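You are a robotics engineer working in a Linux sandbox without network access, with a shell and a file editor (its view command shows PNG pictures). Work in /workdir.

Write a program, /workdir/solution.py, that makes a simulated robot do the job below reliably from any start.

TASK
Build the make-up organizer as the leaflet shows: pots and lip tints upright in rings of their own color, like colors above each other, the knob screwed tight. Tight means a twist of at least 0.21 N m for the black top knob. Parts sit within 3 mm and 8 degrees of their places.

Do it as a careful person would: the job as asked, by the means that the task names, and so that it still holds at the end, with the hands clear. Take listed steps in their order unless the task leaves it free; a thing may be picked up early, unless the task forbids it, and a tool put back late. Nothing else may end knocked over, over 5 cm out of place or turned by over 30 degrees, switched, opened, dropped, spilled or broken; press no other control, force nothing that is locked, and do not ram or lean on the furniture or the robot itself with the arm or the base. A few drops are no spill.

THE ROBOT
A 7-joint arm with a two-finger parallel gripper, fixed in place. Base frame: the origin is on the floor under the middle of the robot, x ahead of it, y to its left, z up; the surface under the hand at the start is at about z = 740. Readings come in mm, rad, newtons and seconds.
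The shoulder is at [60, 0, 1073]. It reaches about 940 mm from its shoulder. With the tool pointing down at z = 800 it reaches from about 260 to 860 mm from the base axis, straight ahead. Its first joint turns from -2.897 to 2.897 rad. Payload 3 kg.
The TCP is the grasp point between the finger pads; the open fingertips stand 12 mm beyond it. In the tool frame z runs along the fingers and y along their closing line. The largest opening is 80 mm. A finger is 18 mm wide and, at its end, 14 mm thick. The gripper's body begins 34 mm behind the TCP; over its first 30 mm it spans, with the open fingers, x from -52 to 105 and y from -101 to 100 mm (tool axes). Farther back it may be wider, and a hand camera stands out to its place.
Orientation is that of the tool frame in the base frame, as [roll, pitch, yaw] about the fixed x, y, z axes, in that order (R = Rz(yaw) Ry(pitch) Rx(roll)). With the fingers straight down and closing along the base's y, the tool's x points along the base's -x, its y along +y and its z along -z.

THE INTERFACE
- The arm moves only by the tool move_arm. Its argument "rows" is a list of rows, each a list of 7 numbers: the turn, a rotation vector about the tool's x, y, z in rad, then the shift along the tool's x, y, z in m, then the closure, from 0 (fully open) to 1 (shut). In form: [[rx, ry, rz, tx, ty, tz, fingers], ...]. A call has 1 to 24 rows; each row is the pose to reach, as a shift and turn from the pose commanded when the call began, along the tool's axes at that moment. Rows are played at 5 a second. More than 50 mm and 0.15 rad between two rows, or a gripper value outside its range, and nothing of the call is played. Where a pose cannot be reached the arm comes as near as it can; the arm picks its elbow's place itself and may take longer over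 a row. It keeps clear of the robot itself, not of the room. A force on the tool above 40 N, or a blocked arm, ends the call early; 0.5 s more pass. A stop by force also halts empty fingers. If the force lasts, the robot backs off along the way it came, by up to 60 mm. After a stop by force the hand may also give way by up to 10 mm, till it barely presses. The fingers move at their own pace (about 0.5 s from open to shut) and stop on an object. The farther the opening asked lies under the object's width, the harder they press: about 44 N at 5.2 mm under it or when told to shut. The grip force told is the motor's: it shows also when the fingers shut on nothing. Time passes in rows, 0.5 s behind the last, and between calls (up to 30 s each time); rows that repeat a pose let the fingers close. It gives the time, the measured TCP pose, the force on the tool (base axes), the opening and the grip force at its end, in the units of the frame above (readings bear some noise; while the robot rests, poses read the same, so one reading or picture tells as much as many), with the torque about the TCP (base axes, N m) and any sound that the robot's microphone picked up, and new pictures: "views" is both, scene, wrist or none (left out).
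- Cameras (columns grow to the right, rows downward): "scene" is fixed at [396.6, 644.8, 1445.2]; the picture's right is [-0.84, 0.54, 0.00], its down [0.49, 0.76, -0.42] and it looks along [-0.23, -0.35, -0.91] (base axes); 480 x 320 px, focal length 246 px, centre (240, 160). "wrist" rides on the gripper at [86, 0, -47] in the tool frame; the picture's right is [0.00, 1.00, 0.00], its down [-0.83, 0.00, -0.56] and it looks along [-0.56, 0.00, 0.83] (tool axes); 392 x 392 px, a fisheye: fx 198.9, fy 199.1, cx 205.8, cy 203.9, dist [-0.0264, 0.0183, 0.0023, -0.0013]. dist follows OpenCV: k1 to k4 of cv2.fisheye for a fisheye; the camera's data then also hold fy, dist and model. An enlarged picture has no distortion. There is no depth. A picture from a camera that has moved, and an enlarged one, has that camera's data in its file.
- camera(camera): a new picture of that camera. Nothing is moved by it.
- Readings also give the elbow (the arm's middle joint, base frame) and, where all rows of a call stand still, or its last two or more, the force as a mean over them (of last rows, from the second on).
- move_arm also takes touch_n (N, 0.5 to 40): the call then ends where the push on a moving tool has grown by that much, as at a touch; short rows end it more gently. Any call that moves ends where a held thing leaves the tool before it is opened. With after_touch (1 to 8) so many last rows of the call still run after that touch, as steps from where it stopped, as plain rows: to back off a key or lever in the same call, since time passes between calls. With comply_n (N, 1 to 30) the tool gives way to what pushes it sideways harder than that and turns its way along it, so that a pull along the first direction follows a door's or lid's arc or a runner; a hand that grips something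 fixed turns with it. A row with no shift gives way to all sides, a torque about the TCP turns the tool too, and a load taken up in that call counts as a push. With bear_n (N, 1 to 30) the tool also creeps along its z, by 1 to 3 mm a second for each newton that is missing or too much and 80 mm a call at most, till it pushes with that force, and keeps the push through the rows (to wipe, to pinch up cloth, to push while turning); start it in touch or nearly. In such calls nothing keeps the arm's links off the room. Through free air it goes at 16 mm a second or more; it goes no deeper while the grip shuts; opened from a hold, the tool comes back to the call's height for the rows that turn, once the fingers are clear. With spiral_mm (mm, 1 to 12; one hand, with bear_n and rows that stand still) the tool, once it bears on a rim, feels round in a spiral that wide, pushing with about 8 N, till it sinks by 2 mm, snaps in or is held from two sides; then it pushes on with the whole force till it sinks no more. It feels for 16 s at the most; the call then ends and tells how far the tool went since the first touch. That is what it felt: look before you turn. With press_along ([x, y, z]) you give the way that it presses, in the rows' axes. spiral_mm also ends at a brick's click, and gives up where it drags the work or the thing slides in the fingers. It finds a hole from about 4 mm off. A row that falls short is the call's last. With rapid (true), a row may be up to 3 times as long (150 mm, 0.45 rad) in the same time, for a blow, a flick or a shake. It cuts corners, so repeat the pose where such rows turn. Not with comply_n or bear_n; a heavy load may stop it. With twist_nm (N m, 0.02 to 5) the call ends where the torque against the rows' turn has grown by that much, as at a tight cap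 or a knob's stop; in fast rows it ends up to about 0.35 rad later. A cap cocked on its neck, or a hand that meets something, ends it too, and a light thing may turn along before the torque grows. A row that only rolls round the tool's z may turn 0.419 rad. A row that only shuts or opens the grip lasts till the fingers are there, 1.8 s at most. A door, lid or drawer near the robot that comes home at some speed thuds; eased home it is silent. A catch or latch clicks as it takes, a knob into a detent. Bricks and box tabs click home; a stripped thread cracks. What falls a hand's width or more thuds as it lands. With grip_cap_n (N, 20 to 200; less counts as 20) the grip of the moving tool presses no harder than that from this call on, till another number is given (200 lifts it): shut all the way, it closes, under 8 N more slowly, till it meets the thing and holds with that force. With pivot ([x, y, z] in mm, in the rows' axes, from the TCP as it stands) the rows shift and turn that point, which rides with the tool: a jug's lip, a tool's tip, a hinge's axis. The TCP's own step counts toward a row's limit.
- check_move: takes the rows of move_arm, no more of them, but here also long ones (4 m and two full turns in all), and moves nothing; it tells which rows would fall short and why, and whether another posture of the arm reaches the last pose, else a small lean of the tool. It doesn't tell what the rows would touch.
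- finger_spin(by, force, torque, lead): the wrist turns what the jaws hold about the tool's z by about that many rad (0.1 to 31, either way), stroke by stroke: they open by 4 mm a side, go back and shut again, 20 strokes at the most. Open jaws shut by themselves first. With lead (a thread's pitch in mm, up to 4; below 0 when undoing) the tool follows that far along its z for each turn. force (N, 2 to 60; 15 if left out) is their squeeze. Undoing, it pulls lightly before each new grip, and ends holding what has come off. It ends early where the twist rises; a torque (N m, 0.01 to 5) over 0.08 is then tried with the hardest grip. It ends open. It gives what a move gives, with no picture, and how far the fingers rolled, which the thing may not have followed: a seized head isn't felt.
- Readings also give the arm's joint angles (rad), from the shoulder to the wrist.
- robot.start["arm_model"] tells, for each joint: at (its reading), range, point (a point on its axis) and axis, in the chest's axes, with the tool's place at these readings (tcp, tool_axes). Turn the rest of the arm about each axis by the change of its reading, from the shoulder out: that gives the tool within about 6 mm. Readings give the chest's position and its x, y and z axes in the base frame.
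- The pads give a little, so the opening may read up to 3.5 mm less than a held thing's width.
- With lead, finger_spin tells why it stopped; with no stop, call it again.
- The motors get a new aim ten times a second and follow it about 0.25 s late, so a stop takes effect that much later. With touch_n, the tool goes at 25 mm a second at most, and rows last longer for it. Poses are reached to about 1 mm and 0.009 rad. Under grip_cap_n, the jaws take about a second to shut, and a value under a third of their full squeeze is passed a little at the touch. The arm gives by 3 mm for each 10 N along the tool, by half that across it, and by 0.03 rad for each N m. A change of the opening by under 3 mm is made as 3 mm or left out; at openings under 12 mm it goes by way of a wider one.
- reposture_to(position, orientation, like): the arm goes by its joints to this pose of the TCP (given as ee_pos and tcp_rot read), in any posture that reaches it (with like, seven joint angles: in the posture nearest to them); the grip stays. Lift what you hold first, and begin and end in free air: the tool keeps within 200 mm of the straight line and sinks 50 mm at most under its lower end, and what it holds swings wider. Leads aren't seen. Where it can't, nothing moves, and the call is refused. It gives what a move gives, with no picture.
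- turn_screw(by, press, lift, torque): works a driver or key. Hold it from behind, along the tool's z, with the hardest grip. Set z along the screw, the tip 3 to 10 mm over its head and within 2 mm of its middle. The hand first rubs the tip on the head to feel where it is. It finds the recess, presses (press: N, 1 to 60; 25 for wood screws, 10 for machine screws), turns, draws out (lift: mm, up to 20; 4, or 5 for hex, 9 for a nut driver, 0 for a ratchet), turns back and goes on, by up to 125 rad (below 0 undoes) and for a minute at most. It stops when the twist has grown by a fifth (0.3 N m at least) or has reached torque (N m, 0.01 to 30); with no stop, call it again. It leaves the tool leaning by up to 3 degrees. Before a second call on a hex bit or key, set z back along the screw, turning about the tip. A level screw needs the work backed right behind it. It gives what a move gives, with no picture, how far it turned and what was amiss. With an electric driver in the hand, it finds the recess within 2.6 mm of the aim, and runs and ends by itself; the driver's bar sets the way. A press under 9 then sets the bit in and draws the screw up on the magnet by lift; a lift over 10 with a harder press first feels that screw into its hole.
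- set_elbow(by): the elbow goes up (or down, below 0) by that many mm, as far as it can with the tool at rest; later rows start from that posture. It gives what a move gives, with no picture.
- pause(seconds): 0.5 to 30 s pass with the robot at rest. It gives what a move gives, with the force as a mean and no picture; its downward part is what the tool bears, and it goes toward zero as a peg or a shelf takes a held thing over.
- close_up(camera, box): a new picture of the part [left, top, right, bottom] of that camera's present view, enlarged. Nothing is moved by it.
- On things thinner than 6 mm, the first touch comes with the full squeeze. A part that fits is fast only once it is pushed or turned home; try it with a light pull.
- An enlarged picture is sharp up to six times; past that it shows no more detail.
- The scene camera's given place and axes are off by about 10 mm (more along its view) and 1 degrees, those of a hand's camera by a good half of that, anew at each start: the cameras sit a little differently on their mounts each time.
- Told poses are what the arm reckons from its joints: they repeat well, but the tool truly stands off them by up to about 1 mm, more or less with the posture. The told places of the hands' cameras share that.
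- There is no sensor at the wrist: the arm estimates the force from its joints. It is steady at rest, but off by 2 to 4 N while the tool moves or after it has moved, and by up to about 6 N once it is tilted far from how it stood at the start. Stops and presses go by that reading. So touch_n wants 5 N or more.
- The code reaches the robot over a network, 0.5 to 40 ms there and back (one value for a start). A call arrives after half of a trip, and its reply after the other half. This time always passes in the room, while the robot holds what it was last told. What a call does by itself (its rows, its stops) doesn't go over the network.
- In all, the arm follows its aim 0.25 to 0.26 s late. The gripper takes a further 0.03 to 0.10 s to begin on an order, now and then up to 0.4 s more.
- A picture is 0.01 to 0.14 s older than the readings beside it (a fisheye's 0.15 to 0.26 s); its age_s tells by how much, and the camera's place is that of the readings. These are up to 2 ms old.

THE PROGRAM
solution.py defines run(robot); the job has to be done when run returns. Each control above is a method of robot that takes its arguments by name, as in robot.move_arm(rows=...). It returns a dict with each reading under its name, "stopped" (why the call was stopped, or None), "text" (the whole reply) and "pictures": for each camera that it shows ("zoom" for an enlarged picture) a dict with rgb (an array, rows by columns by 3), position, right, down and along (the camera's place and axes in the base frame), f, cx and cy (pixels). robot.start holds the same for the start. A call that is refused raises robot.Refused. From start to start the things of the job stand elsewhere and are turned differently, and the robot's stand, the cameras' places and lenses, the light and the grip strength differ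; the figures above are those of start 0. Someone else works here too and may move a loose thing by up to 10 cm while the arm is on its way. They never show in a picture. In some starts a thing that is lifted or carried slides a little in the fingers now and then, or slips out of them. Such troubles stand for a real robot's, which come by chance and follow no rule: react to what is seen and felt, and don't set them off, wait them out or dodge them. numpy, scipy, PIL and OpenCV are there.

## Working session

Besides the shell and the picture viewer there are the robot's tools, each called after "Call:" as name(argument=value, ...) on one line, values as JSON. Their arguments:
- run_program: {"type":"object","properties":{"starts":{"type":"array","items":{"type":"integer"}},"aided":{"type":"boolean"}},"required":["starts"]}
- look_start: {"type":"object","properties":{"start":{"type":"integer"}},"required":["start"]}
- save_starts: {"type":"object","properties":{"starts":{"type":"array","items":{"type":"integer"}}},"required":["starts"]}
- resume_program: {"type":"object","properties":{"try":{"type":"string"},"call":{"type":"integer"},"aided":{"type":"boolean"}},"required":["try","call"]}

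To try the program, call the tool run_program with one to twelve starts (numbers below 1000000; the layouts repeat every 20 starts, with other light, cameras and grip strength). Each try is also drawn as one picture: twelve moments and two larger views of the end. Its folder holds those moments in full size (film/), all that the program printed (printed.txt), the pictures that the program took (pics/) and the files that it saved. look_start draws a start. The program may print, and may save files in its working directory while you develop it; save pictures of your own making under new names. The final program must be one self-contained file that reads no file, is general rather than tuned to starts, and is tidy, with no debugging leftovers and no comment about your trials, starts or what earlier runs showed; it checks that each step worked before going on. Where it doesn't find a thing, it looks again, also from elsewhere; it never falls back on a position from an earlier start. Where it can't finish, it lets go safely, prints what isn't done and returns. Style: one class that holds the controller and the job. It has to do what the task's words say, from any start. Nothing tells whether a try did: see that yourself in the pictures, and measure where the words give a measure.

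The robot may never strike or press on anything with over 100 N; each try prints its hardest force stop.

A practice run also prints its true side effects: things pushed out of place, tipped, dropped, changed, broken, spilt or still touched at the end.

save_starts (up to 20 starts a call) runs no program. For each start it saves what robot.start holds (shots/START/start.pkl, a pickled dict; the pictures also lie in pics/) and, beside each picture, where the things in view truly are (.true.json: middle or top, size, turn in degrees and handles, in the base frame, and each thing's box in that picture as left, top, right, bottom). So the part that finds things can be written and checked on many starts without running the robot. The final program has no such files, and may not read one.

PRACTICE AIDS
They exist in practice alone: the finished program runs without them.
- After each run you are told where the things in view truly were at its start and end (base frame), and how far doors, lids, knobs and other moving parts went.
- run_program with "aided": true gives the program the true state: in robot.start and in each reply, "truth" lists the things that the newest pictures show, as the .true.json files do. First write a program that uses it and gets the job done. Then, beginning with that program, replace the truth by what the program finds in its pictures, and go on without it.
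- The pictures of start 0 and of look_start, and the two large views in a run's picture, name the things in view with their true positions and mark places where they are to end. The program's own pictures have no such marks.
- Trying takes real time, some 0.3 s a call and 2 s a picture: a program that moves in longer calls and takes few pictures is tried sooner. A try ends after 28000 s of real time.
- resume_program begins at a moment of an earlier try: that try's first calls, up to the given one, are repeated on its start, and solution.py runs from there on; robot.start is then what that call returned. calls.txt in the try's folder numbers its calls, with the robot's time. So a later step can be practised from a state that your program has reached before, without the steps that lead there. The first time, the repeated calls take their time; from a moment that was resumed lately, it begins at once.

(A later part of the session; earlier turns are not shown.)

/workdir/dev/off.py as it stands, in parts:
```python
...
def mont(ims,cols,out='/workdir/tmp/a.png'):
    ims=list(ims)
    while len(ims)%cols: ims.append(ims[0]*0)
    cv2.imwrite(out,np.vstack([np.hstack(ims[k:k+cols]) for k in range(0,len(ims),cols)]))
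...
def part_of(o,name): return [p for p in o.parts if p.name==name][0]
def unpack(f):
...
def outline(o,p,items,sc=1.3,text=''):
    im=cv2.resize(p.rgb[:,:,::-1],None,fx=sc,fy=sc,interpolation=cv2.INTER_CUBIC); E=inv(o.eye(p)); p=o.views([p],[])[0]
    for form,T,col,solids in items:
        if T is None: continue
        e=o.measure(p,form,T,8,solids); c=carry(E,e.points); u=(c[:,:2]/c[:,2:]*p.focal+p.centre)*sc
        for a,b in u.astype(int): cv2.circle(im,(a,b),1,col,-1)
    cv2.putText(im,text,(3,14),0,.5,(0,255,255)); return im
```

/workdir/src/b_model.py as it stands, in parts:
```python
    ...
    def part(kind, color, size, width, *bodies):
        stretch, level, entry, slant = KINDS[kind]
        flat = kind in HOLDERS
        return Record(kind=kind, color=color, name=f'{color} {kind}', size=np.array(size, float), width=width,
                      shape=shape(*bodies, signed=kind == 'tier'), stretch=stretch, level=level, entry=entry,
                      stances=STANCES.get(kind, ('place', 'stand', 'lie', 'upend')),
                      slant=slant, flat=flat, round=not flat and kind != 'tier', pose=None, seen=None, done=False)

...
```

Call:
run_program(starts=[28,3,6,7,10,11], aided=true)

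```text
start 28: the program ran to its end; ended at 1245 s after 661 calls; force stops 0; side effects: none; picture: runs/026_start28/film.png
truly, at the start (base frame, mm): long side rail middle [226.0, 721.0, 767.0], turned 45.0 degrees; white divider middle [117.0, 612.0, 775.0], turned 45.0 degrees; long side rail middle [251.0, 697.0, 767.0], turned 45.0 degrees; white divider middle [141.0, 587.0, 775.0], turned 45.0 degrees; long side rail middle [276.0, 672.0, 767.0], turned 45.0 degrees; white divider middle [166.0, 562.0, 775.0], turned 45.0 degrees; long side rail middle [300.0, 647.0, 767.0], turned 45.0 degrees; white divider middle [191.0, 537.0, 775.0], turned 45.0 degrees; red blush pot middle [563.0, 269.0, 756.0], turned 174.0 degrees; pink blush pot middle [376.0, 313.0, 768.0], turned -45.0 degrees; orange blush pot middle [469.0, 194.0, 756.0], turned 12.0 degrees; purple blush pot middle [431.0, 368.0, 768.0], turned -45.0 degrees; round upper tier middle [549.0, 422.0, 763.0], turned 45.0 degrees; brass collar middle [445.0, 609.0, 759.0], turned -148.0 degrees; red lip tint middle [293.0, 315.0, 775.0], turned 162.0 degrees; pink lip tint middle [351.0, 262.0, 775.0], turned -114.0 degrees
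truly, at the end (base frame, mm): long side rail middle [299.0, 556.0, 781.0], turned 45.0 degrees; white divider middle [327.0, 529.0, 789.0], turned 135.0 degrees; long side rail middle [415.0, 556.0, 781.0], turned -45.0 degrees; white divider middle [388.0, 530.0, 789.0], turned 45.0 degrees; long side rail middle [300.0, 441.0, 781.0], turned -45.0 degrees; white divider middle [387.0, 468.0, 789.0], turned 135.0 degrees; long side rail middle [415.0, 442.0, 781.0], turned 45.0 degrees; white divider middle [326.0, 468.0, 789.0], turned 45.0 degrees; red blush pot middle [358.0, 440.0, 782.0], turned 99.0 degrees; pink blush pot middle [417.0, 499.0, 782.0], turned -75.0 degrees; orange blush pot middle [356.0, 558.0, 782.0], turned 58.0 degrees; purple blush pot middle [298.0, 499.0, 782.0], turned -121.0 degrees; round upper tier middle [357.0, 499.0, 829.0], turned -45.0 degrees; brass collar middle [357.0, 499.0, 847.0], turned -145.0 degrees; red lip tint middle [293.0, 315.0, 775.0], turned 162.0 degrees; pink lip tint middle [351.0, 262.0, 775.0], turned -114.0 degrees
Trying again: the black knob is not where it was.
Trying again: the white divider slipped out of the fingers.
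Trying again: the black knob is not where it was.
Trying again: there is no room to put the black knob down.
Stopping: there is no room to put the black knob down.
While stopping: there is no room to put the black knob down.
Not done: black knob, red tint, purple tint, pink tint, orange tint.
calls 661 sim 1245s wall 1985s in calls 1440s; missed 1 slid 4 fail 2

start 3: the program ran to its end; ended at 3522 s after 1701 calls; force stops 0; side effects: none; picture: runs/026_start3/film.png
truly, at the start (base frame, mm): long side rail middle [262.0, 545.0, 767.0], turned 45.0 degrees; white divider middle [152.0, 435.0, 775.0], turned 45.0 degrees; long side rail middle [286.0, 520.0, 767.0], turned 45.0 degrees; white divider middle [177.0, 410.0, 775.0], turned 45.0 degrees; long side rail middle [311.0, 495.0, 767.0], turned 45.0 degrees; white divider middle [201.0, 385.0, 775.0], turned 45.0 degrees; long side rail middle [336.0, 470.0, 767.0], turned 45.0 degrees; white divider middle [226.0, 361.0, 775.0], turned 45.0 degrees; red blush pot middle [434.0, 1.0, 760.0], turned -37.0 degrees; pink blush pot middle [448.0, 126.0, 768.0], turned -62.0 degrees; orange blush pot middle [594.0, 67.0, 756.0], turned -155.0 degrees; purple blush pot middle [467.0, 191.0, 768.0], turned -45.0 degrees; round upper tier middle [608.0, 231.0, 763.0], turned -59.0 degrees; brass collar middle [509.0, 451.0, 750.0], turned -47.0 degrees; red lip tint middle [134.0, 325.0, 775.0], turned -18.0 degrees; pink lip tint middle [310.0, 135.0, 749.0], turned -53.0 degrees
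truly, at the end (base frame, mm): long side rail middle [336.0, 264.0, 781.0], turned 135.0 degrees; long side rail middle [450.0, 264.0, 781.0], turned 45.0 degrees; white divider middle [362.0, 292.0, 789.0], turned -135.0 degrees; long side rail middle [451.0, 379.0, 781.0], turned -45.0 degrees; white divider middle [424.0, 353.0, 789.0], turned 45.0 degrees; long side rail middle [335.0, 380.0, 781.0], turned 45.0 degrees; white divider middle [424.0, 291.0, 789.0], turned -45.0 degrees; red blush pot middle [393.0, 263.0, 782.0], turned 155.0 degrees; pink blush pot middle [453.0, 322.0, 782.0], turned -46.0 degrees; purple blush pot middle [334.0, 323.0, 782.0], turned 165.0 degrees; round upper tier middle [393.0, 322.0, 829.0], turned -45.0 degrees; red lip tint middle [134.0, 325.0, 775.0], turned -18.0 degrees; pink lip tint middle [310.0, 135.0, 749.0], turned -53.0 degrees; orange lip tint middle [412.0, 167.0, 787.0], turned -147.0 degrees; purple lip tint middle [225.0, 216.0, 749.0], turned 136.0 degrees; black top knob middle [578.0, 188.0, 763.0], turned 160.0 degrees
ABORTED
calls 1701 sim 3522s wall 5462s in calls 4712s; missed 65 slid 30 fail 0

start 6: the program ran to its end; ended at 3543 s after 1701 calls; force stops 0; side effects: mo knob is still touched; picture: runs/026_start6/film.png
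truly, at the start (base frame, mm): long side rail middle [226.0, 651.0, 767.0], turned 45.0 degrees; white divider middle [117.0, 541.0, 775.0], turned 45.0 degrees; long side rail middle [251.0, 626.0, 767.0], turned 45.0 degrees; white divider middle [141.0, 516.0, 775.0], turned 45.0 degrees; long side rail middle [276.0, 601.0, 767.0], turned 45.0 degrees; white divider middle [166.0, 491.0, 775.0], turned 45.0 degrees; long side rail middle [300.0, 576.0, 767.0], turned 45.0 degrees; white divider middle [191.0, 467.0, 775.0], turned 45.0 degrees; red blush pot middle [512.0, 174.0, 762.0], turned -153.0 degrees; pink blush pot middle [376.0, 242.0, 768.0], turned -45.0 degrees; orange blush pot middle [428.0, 116.0, 762.0], turned 80.0 degrees; purple blush pot middle [442.0, 286.0, 768.0], turned 46.0 degrees; round upper tier middle [549.0, 352.0, 763.0], turned 45.0 degrees; brass collar middle [408.0, 583.0, 759.0], turned 66.0 degrees; red lip tint middle [244.0, 350.0, 787.0], turned -45.0 degrees; pink lip tint middle [286.0, 243.0, 775.0], turned -165.0 degrees
truly, at the end (base frame, mm): long side rail middle [300.0, 370.0, 781.0], turned -45.0 degrees; white divider middle [328.0, 458.0, 789.0], turned -45.0 degrees; long side rail middle [414.0, 370.0, 781.0], turned 45.0 degrees; white divider middle [327.0, 398.0, 789.0], turned -135.0 degrees; long side rail middle [415.0, 485.0, 781.0], turned -45.0 degrees; white divider middle [387.0, 397.0, 789.0], turned -45.0 degrees; long side rail middle [300.0, 486.0, 781.0], turned 45.0 degrees; white divider middle [388.0, 459.0, 789.0], turned 45.0 degrees; red blush pot middle [358.0, 369.0, 782.0], turned -19.0 degrees; pink blush pot middle [417.0, 429.0, 782.0], turned -76.0 degrees; orange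 blush pot middle [357.0, 488.0, 782.0], turned 116.0 degrees; purple blush pot middle [299.0, 429.0, 782.0], turned -134.0 degrees; round upper tier middle [357.0, 429.0, 829.0], turned -45.0 degrees; brass collar middle [357.0, 428.0, 847.0], turned 74.0 degrees; red lip tint middle [244.0, 350.0, 787.0], turned -45.0 degrees; pink lip tint middle [286.0, 243.0, 775.0], turned -165.0 degrees
Trying again: the black knob is not where it was.
ABORTED
calls 1701 sim 3543s wall 5749s in calls 5030s; missed 65 slid 31 fail 1

start 7: the program ran to its end; ended at 2456 s after 1140 calls; force stops 3, the hardest at 66 N; side effects: none; picture: runs/026_start7/film.png
truly, at the start (base frame, mm): long side rail middle [297.0, 792.0, 767.0], turned 45.0 degrees; white divider middle [187.0, 682.0, 775.0], turned 45.0 degrees; long side rail middle [322.0, 767.0, 767.0], turned 45.0 degrees; white divider middle [212.0, 658.0, 775.0], turned 45.0 degrees; long side rail middle [346.0, 742.0, 767.0], turned 45.0 degrees; white divider middle [237.0, 633.0, 775.0], turned 45.0 degrees; long side rail middle [371.0, 718.0, 767.0], turned 45.0 degrees; white divider middle [262.0, 608.0, 775.0], turned 45.0 degrees; red blush pot middle [646.0, 346.0, 756.0], turned -51.0 degrees; pink blush pot middle [460.0, 358.0, 768.0], turned 49.0 degrees; orange blush pot middle [455.0, 264.0, 760.0], turned -49.0 degrees; purple blush pot middle [525.0, 441.0, 768.0], turned 176.0 degrees; round upper tier middle [620.0, 493.0, 763.0], turned 45.0 degrees; brass collar middle [448.0, 745.0, 759.0], turned 157.0 degrees; red lip tint middle [412.0, 327.0, 775.0], turned 95.0 degrees; pink lip tint middle [447.0, 412.0, 787.0], turned -33.0 degrees
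truly, at the end (base frame, mm): long side rail middle [529.0, 466.0, 781.0], turned -134.0 degrees; white divider middle [557.0, 379.0, 789.0], turned 46.0 degrees; long side rail middle [646.0, 354.0, 781.0], turned -134.0 degrees; white divider middle [557.0, 439.0, 789.0], turned -44.0 degrees; long side rail middle [643.0, 468.0, 781.0], turned 136.0 degrees; white divider middle [617.0, 441.0, 789.0], turned -134.0 degrees; long side rail middle [530.0, 352.0, 781.0], turned 136.0 degrees; white divider middle [619.0, 379.0, 789.0], turned 136.0 degrees; red blush pot middle [647.0, 410.0, 782.0], turned 176.0 degrees; pink blush pot middle [586.0, 469.0, 782.0], turned -100.0 degrees; orange blush pot middle [528.0, 408.0, 782.0], turned -30.0 degrees; purple blush pot middle [588.0, 350.0, 782.0], turned -155.0 degrees; round upper tier middle [588.0, 410.0, 829.0], turned 46.0 degrees; brass collar middle [588.0, 409.0, 847.0], turned -112.0 degrees; red lip tint middle [412.0, 327.0, 775.0], turned 95.0 degrees; pink lip tint middle [447.0, 412.0, 787.0], turned -33.0 degrees
Trying again: a move was cut short: stopped in row 10: the force on the tool passed its limit at 49 N (the readings are from after the stop); the commanded pose is now the measured one.
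Stopping: a move was cut short: stopped in row 14: the force on the tool passed its limit at 66 N (the readings are from after the stop); the commanded pose is now the measured one.
While stopping: a move was cut short: stopped in row 12: the force on the tool passed its limit at 51 N (the readings are from after the stop); the commanded pose is now the measured one.
Not done: black knob, red tint, purple tint, pink tint, orange tint.
calls 1140 sim 2456s wall 4432s in calls 3704s; missed 38 slid 13 fail 1

start 10: the program ran to its end; ended at 3538 s after 1701 calls; force stops 0; side effects: mo knob is still touched; picture: runs/026_start10/film.png
truly, at the start (base frame, mm): long side rail middle [368.0, 721.0, 767.0], turned 45.0 degrees; white divider middle [258.0, 612.0, 775.0], turned 45.0 degrees; long side rail middle [392.0, 697.0, 767.0], turned 45.0 degrees; white divider middle [283.0, 587.0, 775.0], turned 45.0 degrees; long side rail middle [417.0, 672.0, 767.0], turned 45.0 degrees; white divider middle [307.0, 562.0, 775.0], turned 45.0 degrees; long side rail middle [442.0, 647.0, 767.0], turned 45.0 degrees; white divider middle [332.0, 537.0, 775.0], turned 45.0 degrees; red blush pot middle [735.0, 314.0, 756.0], turned -96.0 degrees; pink blush pot middle [518.0, 313.0, 768.0], turned -45.0 degrees; orange blush pot middle [520.0, 200.0, 760.0], turned 132.0 degrees; purple blush pot middle [460.0, 287.0, 756.0], turned -133.0 degrees; round upper tier middle [691.0, 422.0, 763.0], turned 45.0 degrees; brass collar middle [549.0, 695.0, 750.0], turned -45.0 degrees; red lip tint middle [300.0, 438.0, 775.0], turned -11.0 degrees; pink lip tint middle [345.0, 410.0, 775.0], turned 77.0 degrees
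truly, at the end (base frame, mm): long side rail middle [556.0, 556.0, 781.0], turned 135.0 degrees; white divider middle [468.0, 529.0, 789.0], turned -45.0 degrees; long side rail middle [442.0, 441.0, 781.0], turned 135.0 degrees; white divider middle [529.0, 530.0, 789.0], turned -135.0 degrees; long side rail middle [557.0, 442.0, 781.0], turned 45.0 degrees; white divider middle [468.0, 468.0, 789.0], turned 45.0 degrees; long side rail middle [441.0, 556.0, 781.0], turned 45.0 degrees; white divider middle [529.0, 469.0, 789.0], turned 135.0 degrees; red blush pot middle [499.0, 440.0, 782.0], turned -126.0 degrees; pink blush pot middle [558.0, 499.0, 782.0], turned -12.0 degrees; orange blush pot middle [498.0, 558.0, 782.0], turned 143.0 degrees; purple blush pot middle [439.0, 499.0, 782.0], turned 81.0 degrees; round upper tier middle [499.0, 499.0, 829.0], turned -47.0 degrees; brass collar middle [498.0, 498.0, 847.0], turned 113.0 degrees; red lip tint middle [300.0, 438.0, 775.0], turned -11.0 degrees; pink lip tint middle [345.0, 410.0, 775.0], turned 77.0 degrees
Trying again: the brass collar cannot be gripped.
Trying again: the brass collar slipped out of the fingers.
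ABORTED
calls 1701 sim 3538s wall 5630s in calls 4937s; missed 62 slid 26 fail 0

start 11: the program ran to its end; ended at 2576 s after 1254 calls; force stops 3, the hardest at 103 N; side effects: mo knob is still touched; picture: runs/026_start11/film.png
truly, at the start (base frame, mm): long side rail middle [297.0, 580.0, 767.0], turned 45.0 degrees; white divider middle [187.0, 470.0, 775.0], turned 45.0 degrees; long side rail middle [322.0, 555.0, 767.0], turned 45.0 degrees; white divider middle [212.0, 445.0, 775.0], turned 45.0 degrees; long side rail middle [346.0, 530.0, 767.0], turned 45.0 degrees; white divider middle [237.0, 421.0, 775.0], turned 45.0 degrees; long side rail middle [371.0, 506.0, 767.0], turned 45.0 degrees; white divider middle [262.0, 396.0, 775.0], turned 45.0 degrees; red blush pot middle [591.0, 112.0, 762.0], turned 129.0 degrees; pink blush pot middle [396.0, 133.0, 756.0], turned -3.0 degrees; orange blush pot middle [477.0, 28.0, 760.0], turned 136.0 degrees; purple blush pot middle [502.0, 226.0, 768.0], turned -45.0 degrees; round upper tier middle [635.0, 266.0, 763.0], turned -90.0 degrees; brass collar middle [502.0, 527.0, 750.0], turned 135.0 degrees; red lip tint middle [332.0, 215.0, 775.0], turned 24.0 degrees; pink lip tint middle [385.0, 209.0, 787.0], turned -45.0 degrees
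truly, at the end (base frame, mm): long side rail middle [672.0, 271.0, 846.0], turned 125.0 degrees; long side rail middle [559.0, 292.0, 831.0], turned -145.0 degrees; white divider middle [571.0, 201.0, 837.0], turned -145.0 degrees; long side rail middle [540.0, 179.0, 824.0], turned 125.0 degrees; long side rail middle [652.0, 159.0, 838.0], turned -145.0 degrees; white divider middle [581.0, 259.0, 841.0], turned 125.0 degrees; red blush pot middle [616.0, 283.0, 839.0], turned 73.0 degrees; pink blush pot middle [548.0, 235.0, 828.0], turned -74.0 degrees; orange blush pot middle [596.0, 166.0, 832.0], turned -57.0 degrees; round upper tier middle [600.0, 223.0, 882.0], turned 124.0 degrees; brass collar middle [596.0, 223.0, 900.0], turned 94.0 degrees; red lip tint middle [332.0, 215.0, 775.0], turned 24.0 degrees; pink lip tint middle [385.0, 209.0, 787.0], turned -45.0 degrees; orange lip tint middle [289.0, 247.0, 775.0], turned 127.0 degrees; purple lip tint middle [239.0, 287.0, 775.0], turned 88.0 degrees; black top knob middle [593.0, 222.0, 923.0], turned -51.0 degrees
Trying again: the orange pot is not where it was.
Trying again: a move was cut short: stopped in row 11: the force on the tool passed its limit at 44 N (the readings are from after the stop); the commanded pose is now the measured one.
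Stopping: a move was cut short: stopped in row 13: the force on the tool passed its limit at 42 N (the readings are from after the stop); the commanded pose is now the measured one.
While stopping: the black knob slipped out of the fingers.
Not done: black knob, red tint, purple tint, pink tint, orange tint.
calls 1254 sim 2576s wall 4383s in calls 3690s; missed 40 slid 18 fail 1
```

```bash
cd /workdir && for s in 6 7; do echo == $s; awk '/delivered brass collar place True/{f=1} f' runs/026_start$s/log.txt | head -24 | cut -c1-330; done; echo; grep -h thread runs/026_start*/log.txt | cut -c1-260 | awk 'NR%25==1'
```

```text
== 6
 428 t837 == delivered brass collar place True 
 429 t837 PLAN black knob place risk 6.9 w30 at [-0.  -0.   4.5] lean -0.00 head 165 0.8s
 431 t842 confirm black knob ok sup 0.62 match 0.34 d [ 0.5  0.6 -0. ] 1
 435 t848 took 29.3 
 437 t851 gauge SLID sup 0.34 d [-4.2 -0.1 -0.5] [ -1. -15.   0.] wide 0.54 [-4.2 -0.1 -0.5] [ -1. -15.   0.]  TRUE[ 4.8 -1.5 44.4] tilt 0/1
 439 t854 gauge  sup 0.54 d [-0.1  0.1 -0. ] [-1.  0. -0.] wide 0.54 [-1.1  0.2  0.5] [ -1. -24.  -0.]  TRUE[ 0.3 -1.4 44.4] tilt 0/0
 439 t854 hover place [  0.  -0. 114.] lean 0.02 head 155
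 439 t854 align sup 0.50 [-0.1  0.2  0. ] [-0.  0. -1.]
 442 t859 settle 3 [-0.2 -0.6 -0.1] [ 1.  0. -4.]
 447 t870 thread False -0.8 [(127.8, [-0.4, -0.7, 0.3], 0.06), (127.5, [1.4, 0.5, 0.8], -0.01), (127.6, [0.3, 0.1, -0.4], -0.02), (130.3, [0.8, -0.4, -1.0], -0.16), (145.1, [0.4, 0.5, -0.9], -0.15)]
 447 t870 insert MISSED
 451 t880 gauge  sup 0.56 d [-0.2 -0.1 -0.2] [-1. -0. -0.] wide 0.57 [-1.4 -0.   0.4] [ -1. -27.  -0.]  TRUE[-0.1 -0.9 44. ] tilt 0/0
 451 t880 hover place [  0.  -0. 114.] lean 0.02 head 155
 451 t880 align sup 0.51 [ 0. -0. -0.] [-0.  0.  0.]
 454 t884 settle 3 [ 0.3  0.7 -0.2] [4. 0. 0.]
 459 t895 thread False 0.6 [(128.0, [1.3, 0.3, 1.5], 0.0), (127.7, [1.2, 0.6, -0.3], -0.15), (127.6, [1.0, 1.1, 0.3], -0.08), (130.0, [0.4, 1.6, 0.2], 0.02), (145.0, [-0.4, 0.8, -0.3], -0.12)]
 459 t895 insert MISSED
 463 t905 gauge  sup 0.55 d [-0.4  0.1 -0.4] [-1. -0. -0.] wide 0.57 [-1.6  0.2  0.2] [ -1. -32.  -0.]  TRUE[ 0.1 -1.3 43.9] tilt 0/0
 463 t905 hover place [  0.  -0. 114.] lean 0.02 head 155
 463 t905 align sup 0.50 [-0.1 -0.2  0. ] [-0.  0.  0.]
 465 t909 settle 2 [-0.1 -0.2  0.1] [ 0. -1. -1.]
 470 t919 thread False 0.8 [(127.7, [0.1, 0.2, 1.6], -0.03), (127.9, [0.0, 0.4, -0.8], 0.01), (127.5, [0.7, -0.1, -0.1], -0.06), (130.3, [0.9, 0.2, -0.5], -0.31), (145.5, [0.0, 1.0, -1.6], -0.09)]
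 470 t919 insert MISSED
 474 t929 gauge  sup 0.58 d [-0.4 -0.  -0.3] [-1.  0. -0.] wide 0.58 [-1.6  0.   0.2] [ -1. -17.  -0.]  TRUE[ 0.3 -1.  43.8] tilt 0/0
== 7
 423 t798 == delivered brass collar place True 
 424 t798 PLAN black knob place risk 11.3 w30 at [0.  0.  4.5] lean -0.00 head -150 1.0s
 428 t812 confirm black knob ok sup 0.55 match 0.62 d [ 0.6  0.1 -0. ] 7
 432 t817 took 28.4 
   [434 reposture] [0.942, 0.88, 0.052, 0.883, -0.038, 1.382, -3.475]
 436 t827 gauge SLID sup 0.41 d [-6.4 -0.3  2.7] [  0. -61.   0.] wide 0.61 [-6.4 -0.3  2.7] [  0. -61.   0.]  TRUE[ 6.4 -0.5 42.1] tilt 0/3
 438 t830 gauge  sup 0.63 d [0.  0.1 0. ] [-0. -0.  0.] wide 0.63 [-0.1  0.1  0.1] [-0. -5. -0.]  TRUE[-3.2 -0.3 45.4] tilt 0/0
 438 t830 hover place [ -0.   0. 114.] lean 0.06 head 155
 438 t830 align sup 0.47 [-0.2  0.2  0. ] [-0.  0. -1.]
 439 t832 settle 1 [-0.   0.1 -0.1] [ 1. -2.  3.]
 444 t843 thread False -1.8 [(129.2, [-1.3, -0.7, -2.1], 0.2), (129.1, [-0.5, -0.5, -2.4], 0.02), (129.2, [-0.9, -0.1, -0.1], 0.02), (131.8, [-1.8, -0.2, -1.9], -0.09), (147.0, [0.6, -0.7, -2.6], 0.02)]
 444 t843 insert MISSED
   [446 reposture] [0.976, 0.457, 0.023, 1.58, 0.037, 1.15, 0.707]
 450 t858 gauge  sup 0.58 d [ 0.2 -0.3  0.2] [ 0. -0.  0.] wide 0.60 [-0.2 -0.4  0.5] [  0. -18.   0.]  TRUE[-3.3 -0.2 44.9] tilt 0/0
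 450 t858 hover place [ -0.   0. 114.] lean 0.06 head 155
 450 t858 align sup 0.49 [ 0.2  0.4 -0. ] [ 0. -0. -0.]
 451 t860 settle 1 [-0.1 -0.3  0.2] [ 3. -0.  3.]
 456 t871 thread False -2.3 [(129.5, [-1.0, -0.4, -0.6], 0.09), (129.4, [0.0, -0.3, -0.8], -0.02), (129.4, [0.0, 0.2, -2.6], -0.03), (131.8, [0.1, -0.8, -1.5], -0.02), (146.4, [-0.1, 0.7, -2.7], -0.12)]
 456 t871 insert MISSED
 460 t881 gauge  sup 0.61 d [ 0.1 -0.2  0. ] [-0. -0.  0.] wide 0.62 [-0.  -0.2  0.1] [ -0. -29.  -0.]  TRUE[-2.9 -1.1 44.7] tilt 0/0
 460 t881 hover place [ -0.   0. 114.] lean 0.06 head 155
 460 t881 align sup 0.47 [ 0.2  0.2 -0. ] [ 0. -0. -0.]
 461 t883 settle 1 [-0.   0.  -0.6] [3. 2. 6.]
 466 t894 thread False -1.5 [(129.4, [-0.5, -0.7, -0.6], 0.04), (129.2, [0.7, -0.6, 0.6], -0.01), (129.4, [-0.4, -0.6, -1.1], 0.03), (131.8, [-0.5, -1.0, -2.4], -0.05), (147.0, [-1.0, -0.8, -2.5], 0.02)]

 544 t1010 thread False 2.3 [(130.3, [0.8, 1.4, 2.3], 0.1), (130.1, [0.4, 2.7, 1.4], 0.03), (130.2, [0.3, 1.4, 0.0], 0.14), (132.8, [-0.2, 0.4, 0.6], 0.14), (148.4, [-0.6, 0.3, 0.3], 0.1)]
1005 t2019 thread False 0.7 [(128.7, [-0.1, 1.5, 1.0], 0.1), (128.7, [0.1, 0.7, 0.8], 0.08), (128.9, [-0.5, 0.1, 0.4], 0.14), (131.7, [0.6, 1.4, 0.9], 0.09), (146.8, [-0.7, 1.1, -0.5], -0.06)]
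1486 t3066 thread False 0.7 [(130.4, [-1.6, 1.3, 1.5], 0.15), (130.3, [-1.2, 1.1, 0.7], 0.05), (130.1, [0.6, 0.8, 0.1], 0.18), (132.7, [-0.2, 1.0, -1.4], 0.07), (147.9, [0.3, 0.0, -0.1], 0.13)]
 789 t1582 thread False 0.4 [(129.2, [-0.2, 0.8, 2.5], 0.28), (129.2, [-0.1, 1.3, 0.1], 0.18), (129.2, [1.2, 0.7, 1.1], 0.05), (132.1, [0.6, 1.4, 1.3], 0.07), (147.0, [-0.3, -0.1, -0.6], -0.11)]
1248 t2563 thread False -16.0 [(124.2, [0.0, 0.4, -14.7], 0.12), (124.8, [1.2, 4.0, -14.3], 0.14), (124.9, [-0.3, 0.8, -13.5], 0.19), (127.6, [-1.1, -1.4, -17.1], 0.0), (143.1, [-1.4, 0.2, -16.5], 0.0)]
 950 t1933 thread False 0.9 [(129.6, [1.6, -0.3, 0.8], -0.45), (129.7, [0.6, -0.4, 0.6], -0.34), (129.6, [1.8, -0.4, 0.2], -0.31), (132.2, [1.9, -0.2, -0.5], -0.37), (147.1, [0.9, 1.3, -0.1], -0.33)]
1442 t2981 thread False -0.4 [(128.7, [2.4, 0.9, 2.2], -0.25), (128.7, [1.5, 0.4, -0.2], -0.5), (128.6, [2.1, 0.2, 0.2], -0.4), (131.5, [2.0, 0.8, 0.6], -0.4), (147.2, [1.0, -0.2, 0.5], -0.43)]
 684 t1366 thread False 0.7 [(130.8, [0.7, 0.6, 1.7], -0.11), (130.6, [0.5, -0.4, 0.9], -0.01), (130.8, [1.0, 0.6, 0.3], -0.09), (133.1, [0.9, 0.1, 0.2], -0.19), (149.0, [1.5, 0.4, -0.8], -0.13)]
1145 t2348 thread False -0.2 [(129.1, [-0.3, 0.6, -0.9], -0.08), (129.0, [1.0, 0.4, -0.7], -0.13), (129.1, [1.3, -0.3, -0.5], -0.18), (131.8, [1.2, -0.2, -1.0], -0.19), (147.1, [0.9, 0.3, -1.1], -0.25)]
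1623 t3376 thread False -0.8 [(130.8, [-0.1, -0.7, 0.6], -0.09), (130.9, [-0.5, -1.5, -1.0], -0.11), (130.8, [-0.4, -1.3, 0.8], -0.04), (133.4, [-0.3, -1.4, 0.1], -0.05), (148.6, [-0.5, -0.9, -0.2], -0.22)]
 827 t1668 thread False -0.7 [(127.7, [0.6, -0.5, -0.6], 0.0), (128.0, [-1.7, -0.8, -1.5], -0.04), (127.9, [0.2, 0.4, -0.8], -0.15), (130.8, [-1.0, -0.4, -0.9], -0.18), (145.8, [-1.3, 0.1, -2.6], -0.13)]
```

```bash
cd /workdir && for s in 7 11; do echo == $s; tail -22 runs/026_start$s/log.txt | cut -c1-300; done; echo == 28; grep -n "knob" runs/026_start28/log.txt | cut -c1-200; tail -8 runs/026_start28/log.txt | cut -c1-250
```

```text
== 7
1119 t2420 gauge  sup 0.58 d [ 0.2 -0.2 -0.1] [ 1. -0.  0.] wide 0.57 [ 1.2 -0.2 -0.6] [1. 6. 0.]  TRUE[ 4.9  2.1 14.9] tilt 3/0
1119 t2420 hover place [ -0.   0. 114.] lean 0.13 head 160
1119 t2420 align sup 0.00 [0. 0. 0.] [0. 0. 0.]
1120 t2422 settle 1 [-0.3 -0.  -0.7] [3. 1. 2.]
1121 t2423 thread False -16.1 [(122.2, [-2.3, -0.6, -15.8], 0.01)]
1121 t2423 insert MISSED
1123 t2426 gauge  sup 0.60 d [ 0.2 -0.4 -0.2] [ 1. -0.  0.] wide 0.61 [ 1.2 -0.5 -0.8] [1. 7. 0.]  TRUE[ 4.3  1.7 14.8] tilt 2/0
1123 t2426 hover place [ -0.   0. 114.] lean 0.13 head 160
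1123 t2426 align sup 0.00 [0. 0. 0.] [0. 0. 0.]
1126 t2431 settle 3 [ 0.   0.5 -0.3] [ 1. -0.  4.]
1127 t2432 thread False -16.1 [(123.7, [0.1, -1.1, -16.6], 0.19)]
1127 t2432 insert MISSED
1129 t2435 gauge  sup 0.61 d [ 0.3 -0.1 -0.2] [ 1. -1.  0.] wide 0.63 [ 1.8 -0.2 -0.9] [1. 9. 0.]  TRUE[ 4.6  0.9 15. ] tilt 2/0
1129 t2435 hover place [ -0.   0. 114.] lean 0.13 head 160
1129 t2435 align sup 0.00 [0. 0. 0.] [0. 0. 0.]
1130 t2437 settle 1 [-0.1 -0.2 -0.4] [2. 4. 4.]
1131 t2439 thread False -16.6 [(122.9, [-0.6, 0.5, -15.8], 0.07)]
1131 t2439 insert MISSED
   [1132 move_arm] stopped in row 10: the force on the tool passed its limit at 49 N (the readings are from after the stop); the commanded pose is now the measured one | None | 
1132 t2442 !! TROUBLE RuntimeError('a move was cut short: stopped in row 10: the force on the tool passed its limit at 49 N (the readings are from after the stop); the commanded pose is now the measured one')
   [1134 move_arm] stopped in row 14: the force on the tool passed its limit at 66 N (the readings are from after the stop); the commanded pose is now the measured one | None | 
   [1136 move_arm] stopped in row 12: the force on the tool passed its limit at 51 N (the readings are from after the stop); the commanded pose is now the measured one | None | 
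== 11
1218 t2496 gauge  sup 0.59 d [-0.  -0.1 -0.1] [ 0. -0. -0.] wide 0.62 [-0.6 -0.1  0.1] [  0. -26.   0.]  TRUE[ 0.2  1.6 44.7] tilt 180/0
1218 t2496 hover place [ -0.  -0. 114.] lean -0.04 head 140
1218 t2496 align sup 0.52 [ 0.1  0.3 -0. ] [-0.  0. -1.]
1221 t2502 settle 3 [-0.6 -0.7  0.3] [2. 1. 4.]
1226 t2512 thread False -0.5 [(129.2, [-1.5, 0.8, -0.4], 0.11), (129.3, [0.2, 0.0, -1.2], 0.2), (129.3, [-1.9, 0.1, -0.5], 0.14), (131.9, [1.0, 0.5, -2.2], 0.08), (147.1, [-0.4, 0.7, 0.3], 0.0)]
1226 t2512 insert MISSED
1230 t2523 gauge  sup 0.57 d [ 0.1 -0.   0.1] [-0. -1.  0.] wide 0.59 [-0.4 -0.1  0.3] [ -0. -41.   0.]  TRUE[ 0.6  1.  44.3] tilt 180/0
1230 t2523 hover place [ -0.   0. 114.] lean -0.04 head 140
1230 t2523 align sup 0.52 [ 0.2  0.2 -0. ] [ 0. -0. -0.]
1233 t2528 settle 3 [-0.7  0.5  0.1] [-0.  0.  3.]
1238 t2539 thread False 0.8 [(124.3, [0.1, 1.9, 0.9], 0.04), (124.3, [5.9, 7.1, -2.7], 0.1), (123.7, [6.9, -1.1, -0.3], -0.02), (123.7, [0.7, 2.7, -4.0], -0.04), (141.8, [-1.8, 0.2, -16.3], 0.18)]
1238 t2539 insert MISSED
1242 t2549 gauge  sup 0.64 d [-0.5 -0.1  0.1] [ 1.  1. -0.] wide 0.69 [-1.3 -0.   0.5] [-0. 24.  0.]  TRUE[ 2.2  0.1 21.6] tilt 180/0
1242 t2549 hover place [ -0.   0. 114.] lean -0.04 head 140
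1242 t2549 align sup 0.10 [-0.2  0.3  0. ] [-0.  0. -1.]
1243 t2551 settle 1 [0.3 0.  0.3] [ 2.  3. -1.]
1248 t2563 thread False -16.0 [(124.2, [0.0, 0.4, -14.7], 0.12), (124.8, [1.2, 4.0, -14.3], 0.14), (124.9, [-0.3, 0.8, -13.5], 0.19), (127.6, [-1.1, -1.4, -17.1], 0.0), (143.1, [-1.4, 0.2, -16.5], 0.0)]
1248 t2563 insert MISSED
   [1249 move_arm] stopped in row 11: the force on the tool passed its limit at 44 N (the readings are from after the stop); the commanded pose is now the measured one | None | 
1249 t2566 !! TROUBLE RuntimeError('a move was cut short: stopped in row 11: the force on the tool passed its limit at 44 N (the readings are from after the stop); the commanded pose is now the measured one')
   [1251 move_arm] stopped in row 13: the force on the tool passed its limit at 42 N (the readings are from after the stop); the commanded pose is now the measured one | None | 
   [1253 move_arm] stopped in row 13: the force on the tool passed its limit at 103 N (the readings are from after the stop); the commanded pose is now the measured one | None | 
== 28
18:  93 t172 locate black knob 0.65 [196.2 -70.9  -0.9] ax[ 0.  0. -1.] yaw-168.8  8.5s
20:  93 t172 PLAN black knob stand none 3.3s
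21:  93 t172 PLAN black knob lie none 3.4s
22:  94 t172 PLAN black knob upend risk 8.2 w30 at [-0.5 -0.   6.3] lean -0.13 head -15 5.4s
23:  97 t209 confirm black knob ok sup 0.67 match 0.40 d [-0.6  0.1 -0. ] 2
29: 119 t245 locate black knob 0.64 [  37.9 -449.    -1.4] ax[ 0.  0. -1.] yaw-153.4  0.4s
30: 119 t245 == delivered black knob upend False [  37.9 -449.    -1.4] ax[ 0.  0. -1.] yaw-153.4
31: 119 t245 PLAN black knob stand none 0.9s
32: 120 t245 PLAN black knob lie risk 10.8 w30 at [-2.7  0.   8.2] lean 0.88 head 60 1.4s
33: 123 t256 confirm black knob ok sup 0.87 match 0.22 d [-0.6 -0.3  0. ] 0
38: 142 t288 locate black knob 0.47 [ -80.  -457.6    2.9] ax[ 0.02 -0.87  0.49] yaw5.0  3.7s
39: 142 t288 == delivered black knob lie False [ -80.  -457.6    2.9] ax[ 0.02 -0.87  0.49] yaw5.0
40: 144 t288 PLAN black knob stand risk 7.2 w30 at [-3.  -0.   8.2] lean -0.13 head 91 3.8s
41: 147 t301 confirm black knob FAIL sup 0.30 match 0.45 d [ 0.6 -1.  -0. ] -29
42: 147 t301 !! TROUBLE RuntimeError('the black knob is not where it was')
43: 158 t318 locate black knob 0.63 [ -81.1 -456.4    3. ] ax[-0.87  0.5  -0.  ] yaw-119.9  1.2s
44: 168 t334 locate black knob 0.59 [ -81.6 -455.9    3. ] ax[-0.87  0.5  -0.  ] yaw-119.9  2.7s
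216: 484 t885 PLAN black knob stand risk 7.6 w30 at [-3.4 -0.   7.4] lean -0.37 head -30 1.3s
217: 487 t894 confirm black knob ok sup 0.49 match 0.54 d [ 0.1 -0.1 -0. ] -11
226: 517 t953 locate black knob 0.5 [ -43.8 -449.8    2.8] ax[ 0.49 -0.87 -0.  ] yaw-150.7  2.8s
227: 517 t953 == delivered black knob stand False [ -43.8 -449.8    2.8] ax[ 0.49 -0.87 -0.  ] yaw-150.7
228: 518 t953 PLAN black knob stand risk 7.8 w30 at [-3.2  0.   7.8] lean -0.50 head 119 1.2s
229: 520 t961 confirm black knob ok sup 0.54 match 0.70 d [-0.   0.2 -0. ] -1
234: 543 t1006 locate black knob 0.65 [ -41.3 -445.4   -1.7] ax[ 0.    0.01 -1.  ] yaw152.3  0.7s
235: 543 t1006 == delivered black knob stand False [ -41.3 -445.4   -1.7] ax[ 0.    0.01 -1.  ] yaw152.3
236: 543 t1006 PLAN black knob stand none 0.6s
237: 544 t1006 PLAN black knob lie risk 11.4 w30 at [-2.7  0.   8.2] lean 0.88 head 75 1.3s
238: 548 t1020 confirm black knob ok sup 0.87 match 0.30 d [-0.2 -0.3  0. ] 0
243: 567 t1053 locate black knob 0.48 [ -38.1 -366.2    3.4] ax[0.09 0.21 0.97] yaw-158.3  3.3s
244: 567 t1053 == delivered black knob lie False [ -38.1 -366.2    3.4] ax[0.09 0.21 0.97] yaw-158.3
245: 568 t1053 PLAN black knob place risk 6.4 w30 at [-0.3 -0.   2.5] lean 0.14 head 66 0.8s
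246: 570 t1061 confirm black knob FAIL sup 0.16 match 0.37 d [-1.4 -0.7 -0. ] 4
247: 570 t1061 !! TROUBLE RuntimeError('the black knob is not where it was')
248: 583 t1086 locate black knob 0.59 [ -37.9 -366.9    2.9] ax[ 0.87 -0.49 -0.  ] yaw-119.0  5.5s
249: 594 t1113 locate black knob 0.6 [ -37.7 -367.     3. ] ax[ 0.86 -0.51 -0.  ] yaw-120.6  1.7s
250: 595 t1113 PLAN black knob stand risk 7.5 w30 at [-3.2  0.   7.8] lean -0.50 head 149 1.0s
251: 597 t1120 confirm black knob ok sup 0.52 match 0.75 d [-0.1  0.1 -0. ] -10
256: 618 t1157 locate black knob 0.66 [ -43.6 -355.9   -1.6] ax[ 0.  0. -1.] yaw-173.4  0.7s
257: 618 t1157 == delivered black knob stand False [ -43.6 -355.9   -1.6] ax[ 0.  0. -1.] yaw-173.4
258: 618 t1157 PLAN black knob stand none 0.7s
259: 619 t1157 PLAN black knob lie risk 11.2 w30 at [-2.7  0.   8.2] lean 0.88 head 15 1.2s
260: 622 t1167 confirm black knob ok sup 0.81 match 0.27 d [-0.4 -0.1  0. ] 0
266: 643 t1206 locate black knob 0.47 [ -38.9 -366.6    2.5] ax[-0.13  0.07  0.99] yaw2.1  3.1s
267: 643 t1206 == delivered black knob lie False [ -38.9 -366.6    2.5] ax[-0.13  0.07  0.99] yaw2.1
268: 644 t1206 PLAN black knob place risk 6.4 w30 at [ 0.3 -0.   2.5] lean -0.07 head -29 1.0s
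269: 647 t1216 confirm black knob ok sup 0.43 match 0.55 d [ 1.6 -0.7 -0. ] 8
272: 655 t1233 !! TROUBLE RuntimeError('there is no room to put the black knob down')
   [634 reposture] [0.346, 0.461, 0.028, 1.543, 0.042, 1.67, -3.039]
 643 t1206 locate black knob 0.47 [ -38.9 -366.6    2.5] ax[-0.13  0.07  0.99] yaw2.1  3.1s
 643 t1206 == delivered black knob lie False [ -38.9 -366.6    2.5] ax[-0.13  0.07  0.99] yaw2.1
 644 t1206 PLAN black knob place risk 6.4 w30 at [ 0.3 -0.   2.5] lean -0.07 head -29 1.0s
 647 t1216 confirm black knob ok sup 0.43 match 0.55 d [ 1.6 -0.7 -0. ] 8
 651 t1222 took 28.2 
 655 t1233 gauge SLID sup 0.35 d [ 2.6  0.  -0.9] [  -0. -675.   -0.] wide 0.59 [-0.  -0.1  0. ] [    0. -1337.     0.]  TRUE[-7.  -0.6 44.2] tilt 0/38
 655 t1233 !! TROUBLE RuntimeError('there is no room to put the black knob down')
```

```bash
cd /workdir && ls runs | head -30 | tr '\n' ' '; grep -l "finger_spin" runs/*/log.txt; for f in $(grep -l "finger_spin" runs/*/log.txt); do echo $f; grep -B12 -A8 finger_spin $f | cut -c1-260 | head -50; done; ls runs/026_start6/*gauge.pkl | sed -n 18,24p; cat dev/show.py
```

```text
002_start6 003_start0 004_start0 005_start0 006_start0 006_start1 006_start2 006_start3 006_start4 006_start5 006_start6 006_start7 006_start8 006_start9 007_start10 007_start11 007_start12 007_start13 007_start14 007_start15 007_start16 007_start17 007_start18 007_start19 008_start0 009_start0 010_start0 011_start0 012_start0 013_start0 runs/020_start1/log.txt
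runs/026_start7/log.txt
runs/020_start1/log.txt
 408 t685 hover place [ 0. -0. 95.] lean -0.00 head -15
 408 t685 align sup 0.55 [-0.2 -0.3 -0.3] [ 0.  0. -2.]
 413 t694 settle 5 [-0.5 -0.1 -0.5] [ 1.  0. -7.]
 414 t696 height [ 0.1 -0.3  0.5] F [1.6 2.3 2.8] M [-0.11  0.28  0.14]
 418 t700 confirm brass collar ok sup 0.77 match 0.38 d [ 0.3 -0.3  0. ] 1
 418 t700 == delivered brass collar place True 
 419 t700 PLAN black knob place risk 5.9 w30 at [-0.   0.   6.5] lean 0.00 head -180 0.6s
 424 t713 confirm black knob ok sup 0.51 match 0.50 d [ 0.6 -0.9 -0. ] -2
 430 t723 gauge  sup 0.48 d [ 0.4  0.4 -0.1] [-0. -0. -0.] wide 0.52 [ 0.8  0.5 -0.4] [-0. -7.  0.]  TRUE[-0.8 -1.  45.2] tilt 0/0
 430 t723 hover place [ -0.   0. 114.] lean -0.00 head 180
 430 t723 align sup 0.69 [-0.3 -0.8  0.2] [-0.  0. -1.]
 435 t732 settle 5 [ 0.5 -0.3 -0.4] [2. 0. 3.]
   [437 finger_spin] None | None | t: 804.4
ee_pos: [356.3, 427.7, 873.1]
tcp_rot: [-3.139, -0.018, 1.656]
wrist_force: [0.1, 2.0, 1.1]
mean force: [0.01, 2.32, 0.34]
torque: [-0.19, 0.13, 0.17]
opening: 45.4
finger_force: 0.0
joint angles: [1.864, 0.386, -0.873, 2.313, 0.536, 0.63, 2.07]
elbow
   [438 finger_spin] None | None | t: 869.3
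ee_pos: [355.9, 427.9, 870.6]
tcp_rot: [-3.132, -0.03, 1.644]
wrist_force: [0.0, 3.5, 0.3]
mean force: [0.1, 3.54, 0.44]
torque: [-0.32, 0.09, 0.14]
opening: 46.1
finger_force: 0.1
joint angles: [1.836, 0.38, -0.845, 2.316, 0.548, 0.62, 2.068]
elbow: 
   [439 finger_spin] the twist at the wrist rose to the torque asked for | None | t: 905.6
ee_pos: [355.9, 427.6, 870.6]
tcp_rot: [3.124, -0.021, 2.833]
wrist_force: [-0.5, 3.7, 0.7]
mean force: [-0.63, 3.73, 0.67]
torque: [-0.36, 0.02, 0.17]
opening: 45.4
finger_force: 0.0
joint angles: [1.36, 0.269, -0.384, 2.334, 0.236, 0.56, 1.098]
runs/026_start7/log.txt
1067 t2188 gauge  sup 0.53 d [-0.2 -0.3 -0.2] [ 0. -0. -0.] wide 0.58 [-2.2 -0.4  1. ] [  0. -68.  -0.]  TRUE[ 1.8 -0.9 44.8] tilt 0/0
1067 t2188 hover place [ -0.   0. 114.] lean -0.05 head 155
1067 t2188 align sup 0.59 [0.4 0.4 0.1] [ 0.  0. -0.]
1070 t2193 settle 3 [ 0.1 -0.4 -0.1] [ 5. -2. -2.]
1075 t2204 thread False -0.3 [(130.1, [0.7, 0.1, 0.0], -0.11), (129.5, [-0.9, 0.2, -2.0], -0.11), (129.9, [-0.6, 0.0, -1.1], 0.12), (132.1, [-0.4, -1.3, -1.9], 0.08), (147.1, [0.0, -0.8, -1.9], -0.01)]
1075 t2204 insert MISSED
1079 t2214 gauge  sup 0.53 d [-0.1 -0.4 -0.1] [ 0. -0. -0.] wide 0.56 [-1.6 -0.5  0.9] [  0. -56.   0.]  TRUE[ 2.  -0.6 44.4] tilt 0/0
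1079 t2214 hover place [ -0.   0. 114.] lean -0.05 head 155
1079 t2214 align sup 0.60 [0.4 0.1 0. ] [ 0.  0. -0.]
1080 t2216 settle 1 [-0.2 -0.   0.1] [3. 3. 3.]
1085 t2226 thread True -2.1 [(124.9, [-4.7, -0.4, -1.5], 0.16), (125.0, [0.9, 8.9, -5.2], 0.0), (124.4, [5.0, 0.6, -5.9], 0.02), (124.4, [0.1, 1.9, -9.8], -0.02), (124.4, [-1.3, -0.3, -5.4], -0.02)]
1087 t2232 settle 1 [-0.   0.   0.5] [4. 5. 1.]
   [1088 finger_spin] None | None | ([427.4, 567.8, 876.0], '0]]; fingers rolled: 19.024; strokes: 7')
   [1089 finger_spin] the twist at the wrist rose to the torque asked for | None | ([428.3, 567.5, 873.9], '0]]; fingers rolled: 14.87; strokes: 7; stopped: the twist at the wrist rose to the torque asked for')
   [1090 finger_spin] the twist at the wrist rose to the torque asked for | None | ([428.5, 565.9, 873.7], '0]]; fingers rolled: 0.017; strokes: 2; stopped: the twist at the wrist rose to the torque asked for')
1093 t2374 confirm black knob FAIL sup 0.16 match 0.02 d [-0.2 -0.3  0. ] 0
1103 t2389 locate black knob 0.52 [ -8.   -4.7 113.3] ax[-0.01  0.05  1.  ] yaw-17.8  TRUE[ 4.1  0.4 16.8] tilt 0/3 2.8s
1103 t2389 == delivered black knob place False [ -8.   -4.7 113.3] ax[-0.01  0.05  1.  ] yaw-17.8
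1104 t2389 PLAN black knob place risk 6.1 w30 at [-0.1  0.1  2.5] lean 0.00 head 60 2.9s
1106 t2399 confirm black knob ok sup 0.61 match 0.03 d [ 0.5 -0.  -0. ] 1
1110 t2404 took 29.1 
1113 t2410 gauge SLID sup 0.51 d [-6.  -0.2  3.1] [   1. -165.   -0.] wide 0.60 [-5.  -0.2  2.5] [  1. -98.   0.]  TRUE[ 6.   1.4 14.6] tilt 2/9
1115 t2413 gauge  sup 0.57 d [ 0.2 -0.3  0. ] [ 1. -0.  0.] wide 0.56 [ 1.2 -0.3 -0.6] [ 1. 21.  0.]  TRUE[ 5.   1.3 14.4] tilt 4/0
runs/026_start6/0437_gauge.pkl
runs/026_start6/0439_gauge.pkl
runs/026_start6/0451_gauge.pkl
runs/026_start6/0463_gauge.pkl
runs/026_start6/0474_gauge.pkl
runs/026_start6/0484_gauge.pkl
runs/026_start6/0486_gauge.pkl
# show.py run call[:k] ... : saved pictures with the fitted outlines
exec(open('/workdir/dev/off.py').read())
run=glob.glob(f'/workdir/runs/{sys.argv[1]}*')[0]; ims=[]
for n in sys.argv[2:]:
    n,_,ks=n.partition(':')
    for f in sorted(glob.glob(f'{run}/{int(n):04d}_*.pkl')):
        if 'state' in f: continue
        o,P,d=unpack(f); part=part_of(o,d['part']) if 'part' in d else None
        for p in ([P[int(k)] for k in ks] if ks else P[:3]): ims.append(outline(o,p,[(part.shape,d.get('expected'),(255,0,255),[]),(part.shape,d['result'][1],(0,255,0),[])],sc=1.1,text=f.split('/')[-1]))
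mont(ims,min(len(ims),4))
```

```bash
cd /workdir && python - <<'E'
exec(open('/workdir/dev/off.py').read())
ims=[]
for f in ['026_start6/0431_confirm','026_start6/0439_gauge','026_start7/0428_confirm','026_start7/0438_gauge','026_start7/1079_gauge','026_start7/1093_confirm','026_start7/1106_confirm','026_start7/1103_locate']:
    o,P,d=unpack(f'runs/{f}.pkl'); part=part_of(o,d['part']); p=P[0]
    p.rgb=(255*(p.rgb/255.)**.6).astype(np.uint8)
    ims.append(outline(o,p,[(part.shape,d['result'][1],(0,255,0),[])],sc=1.2,text=f))
mont(ims,4)
E
```

```text
(no output)
```

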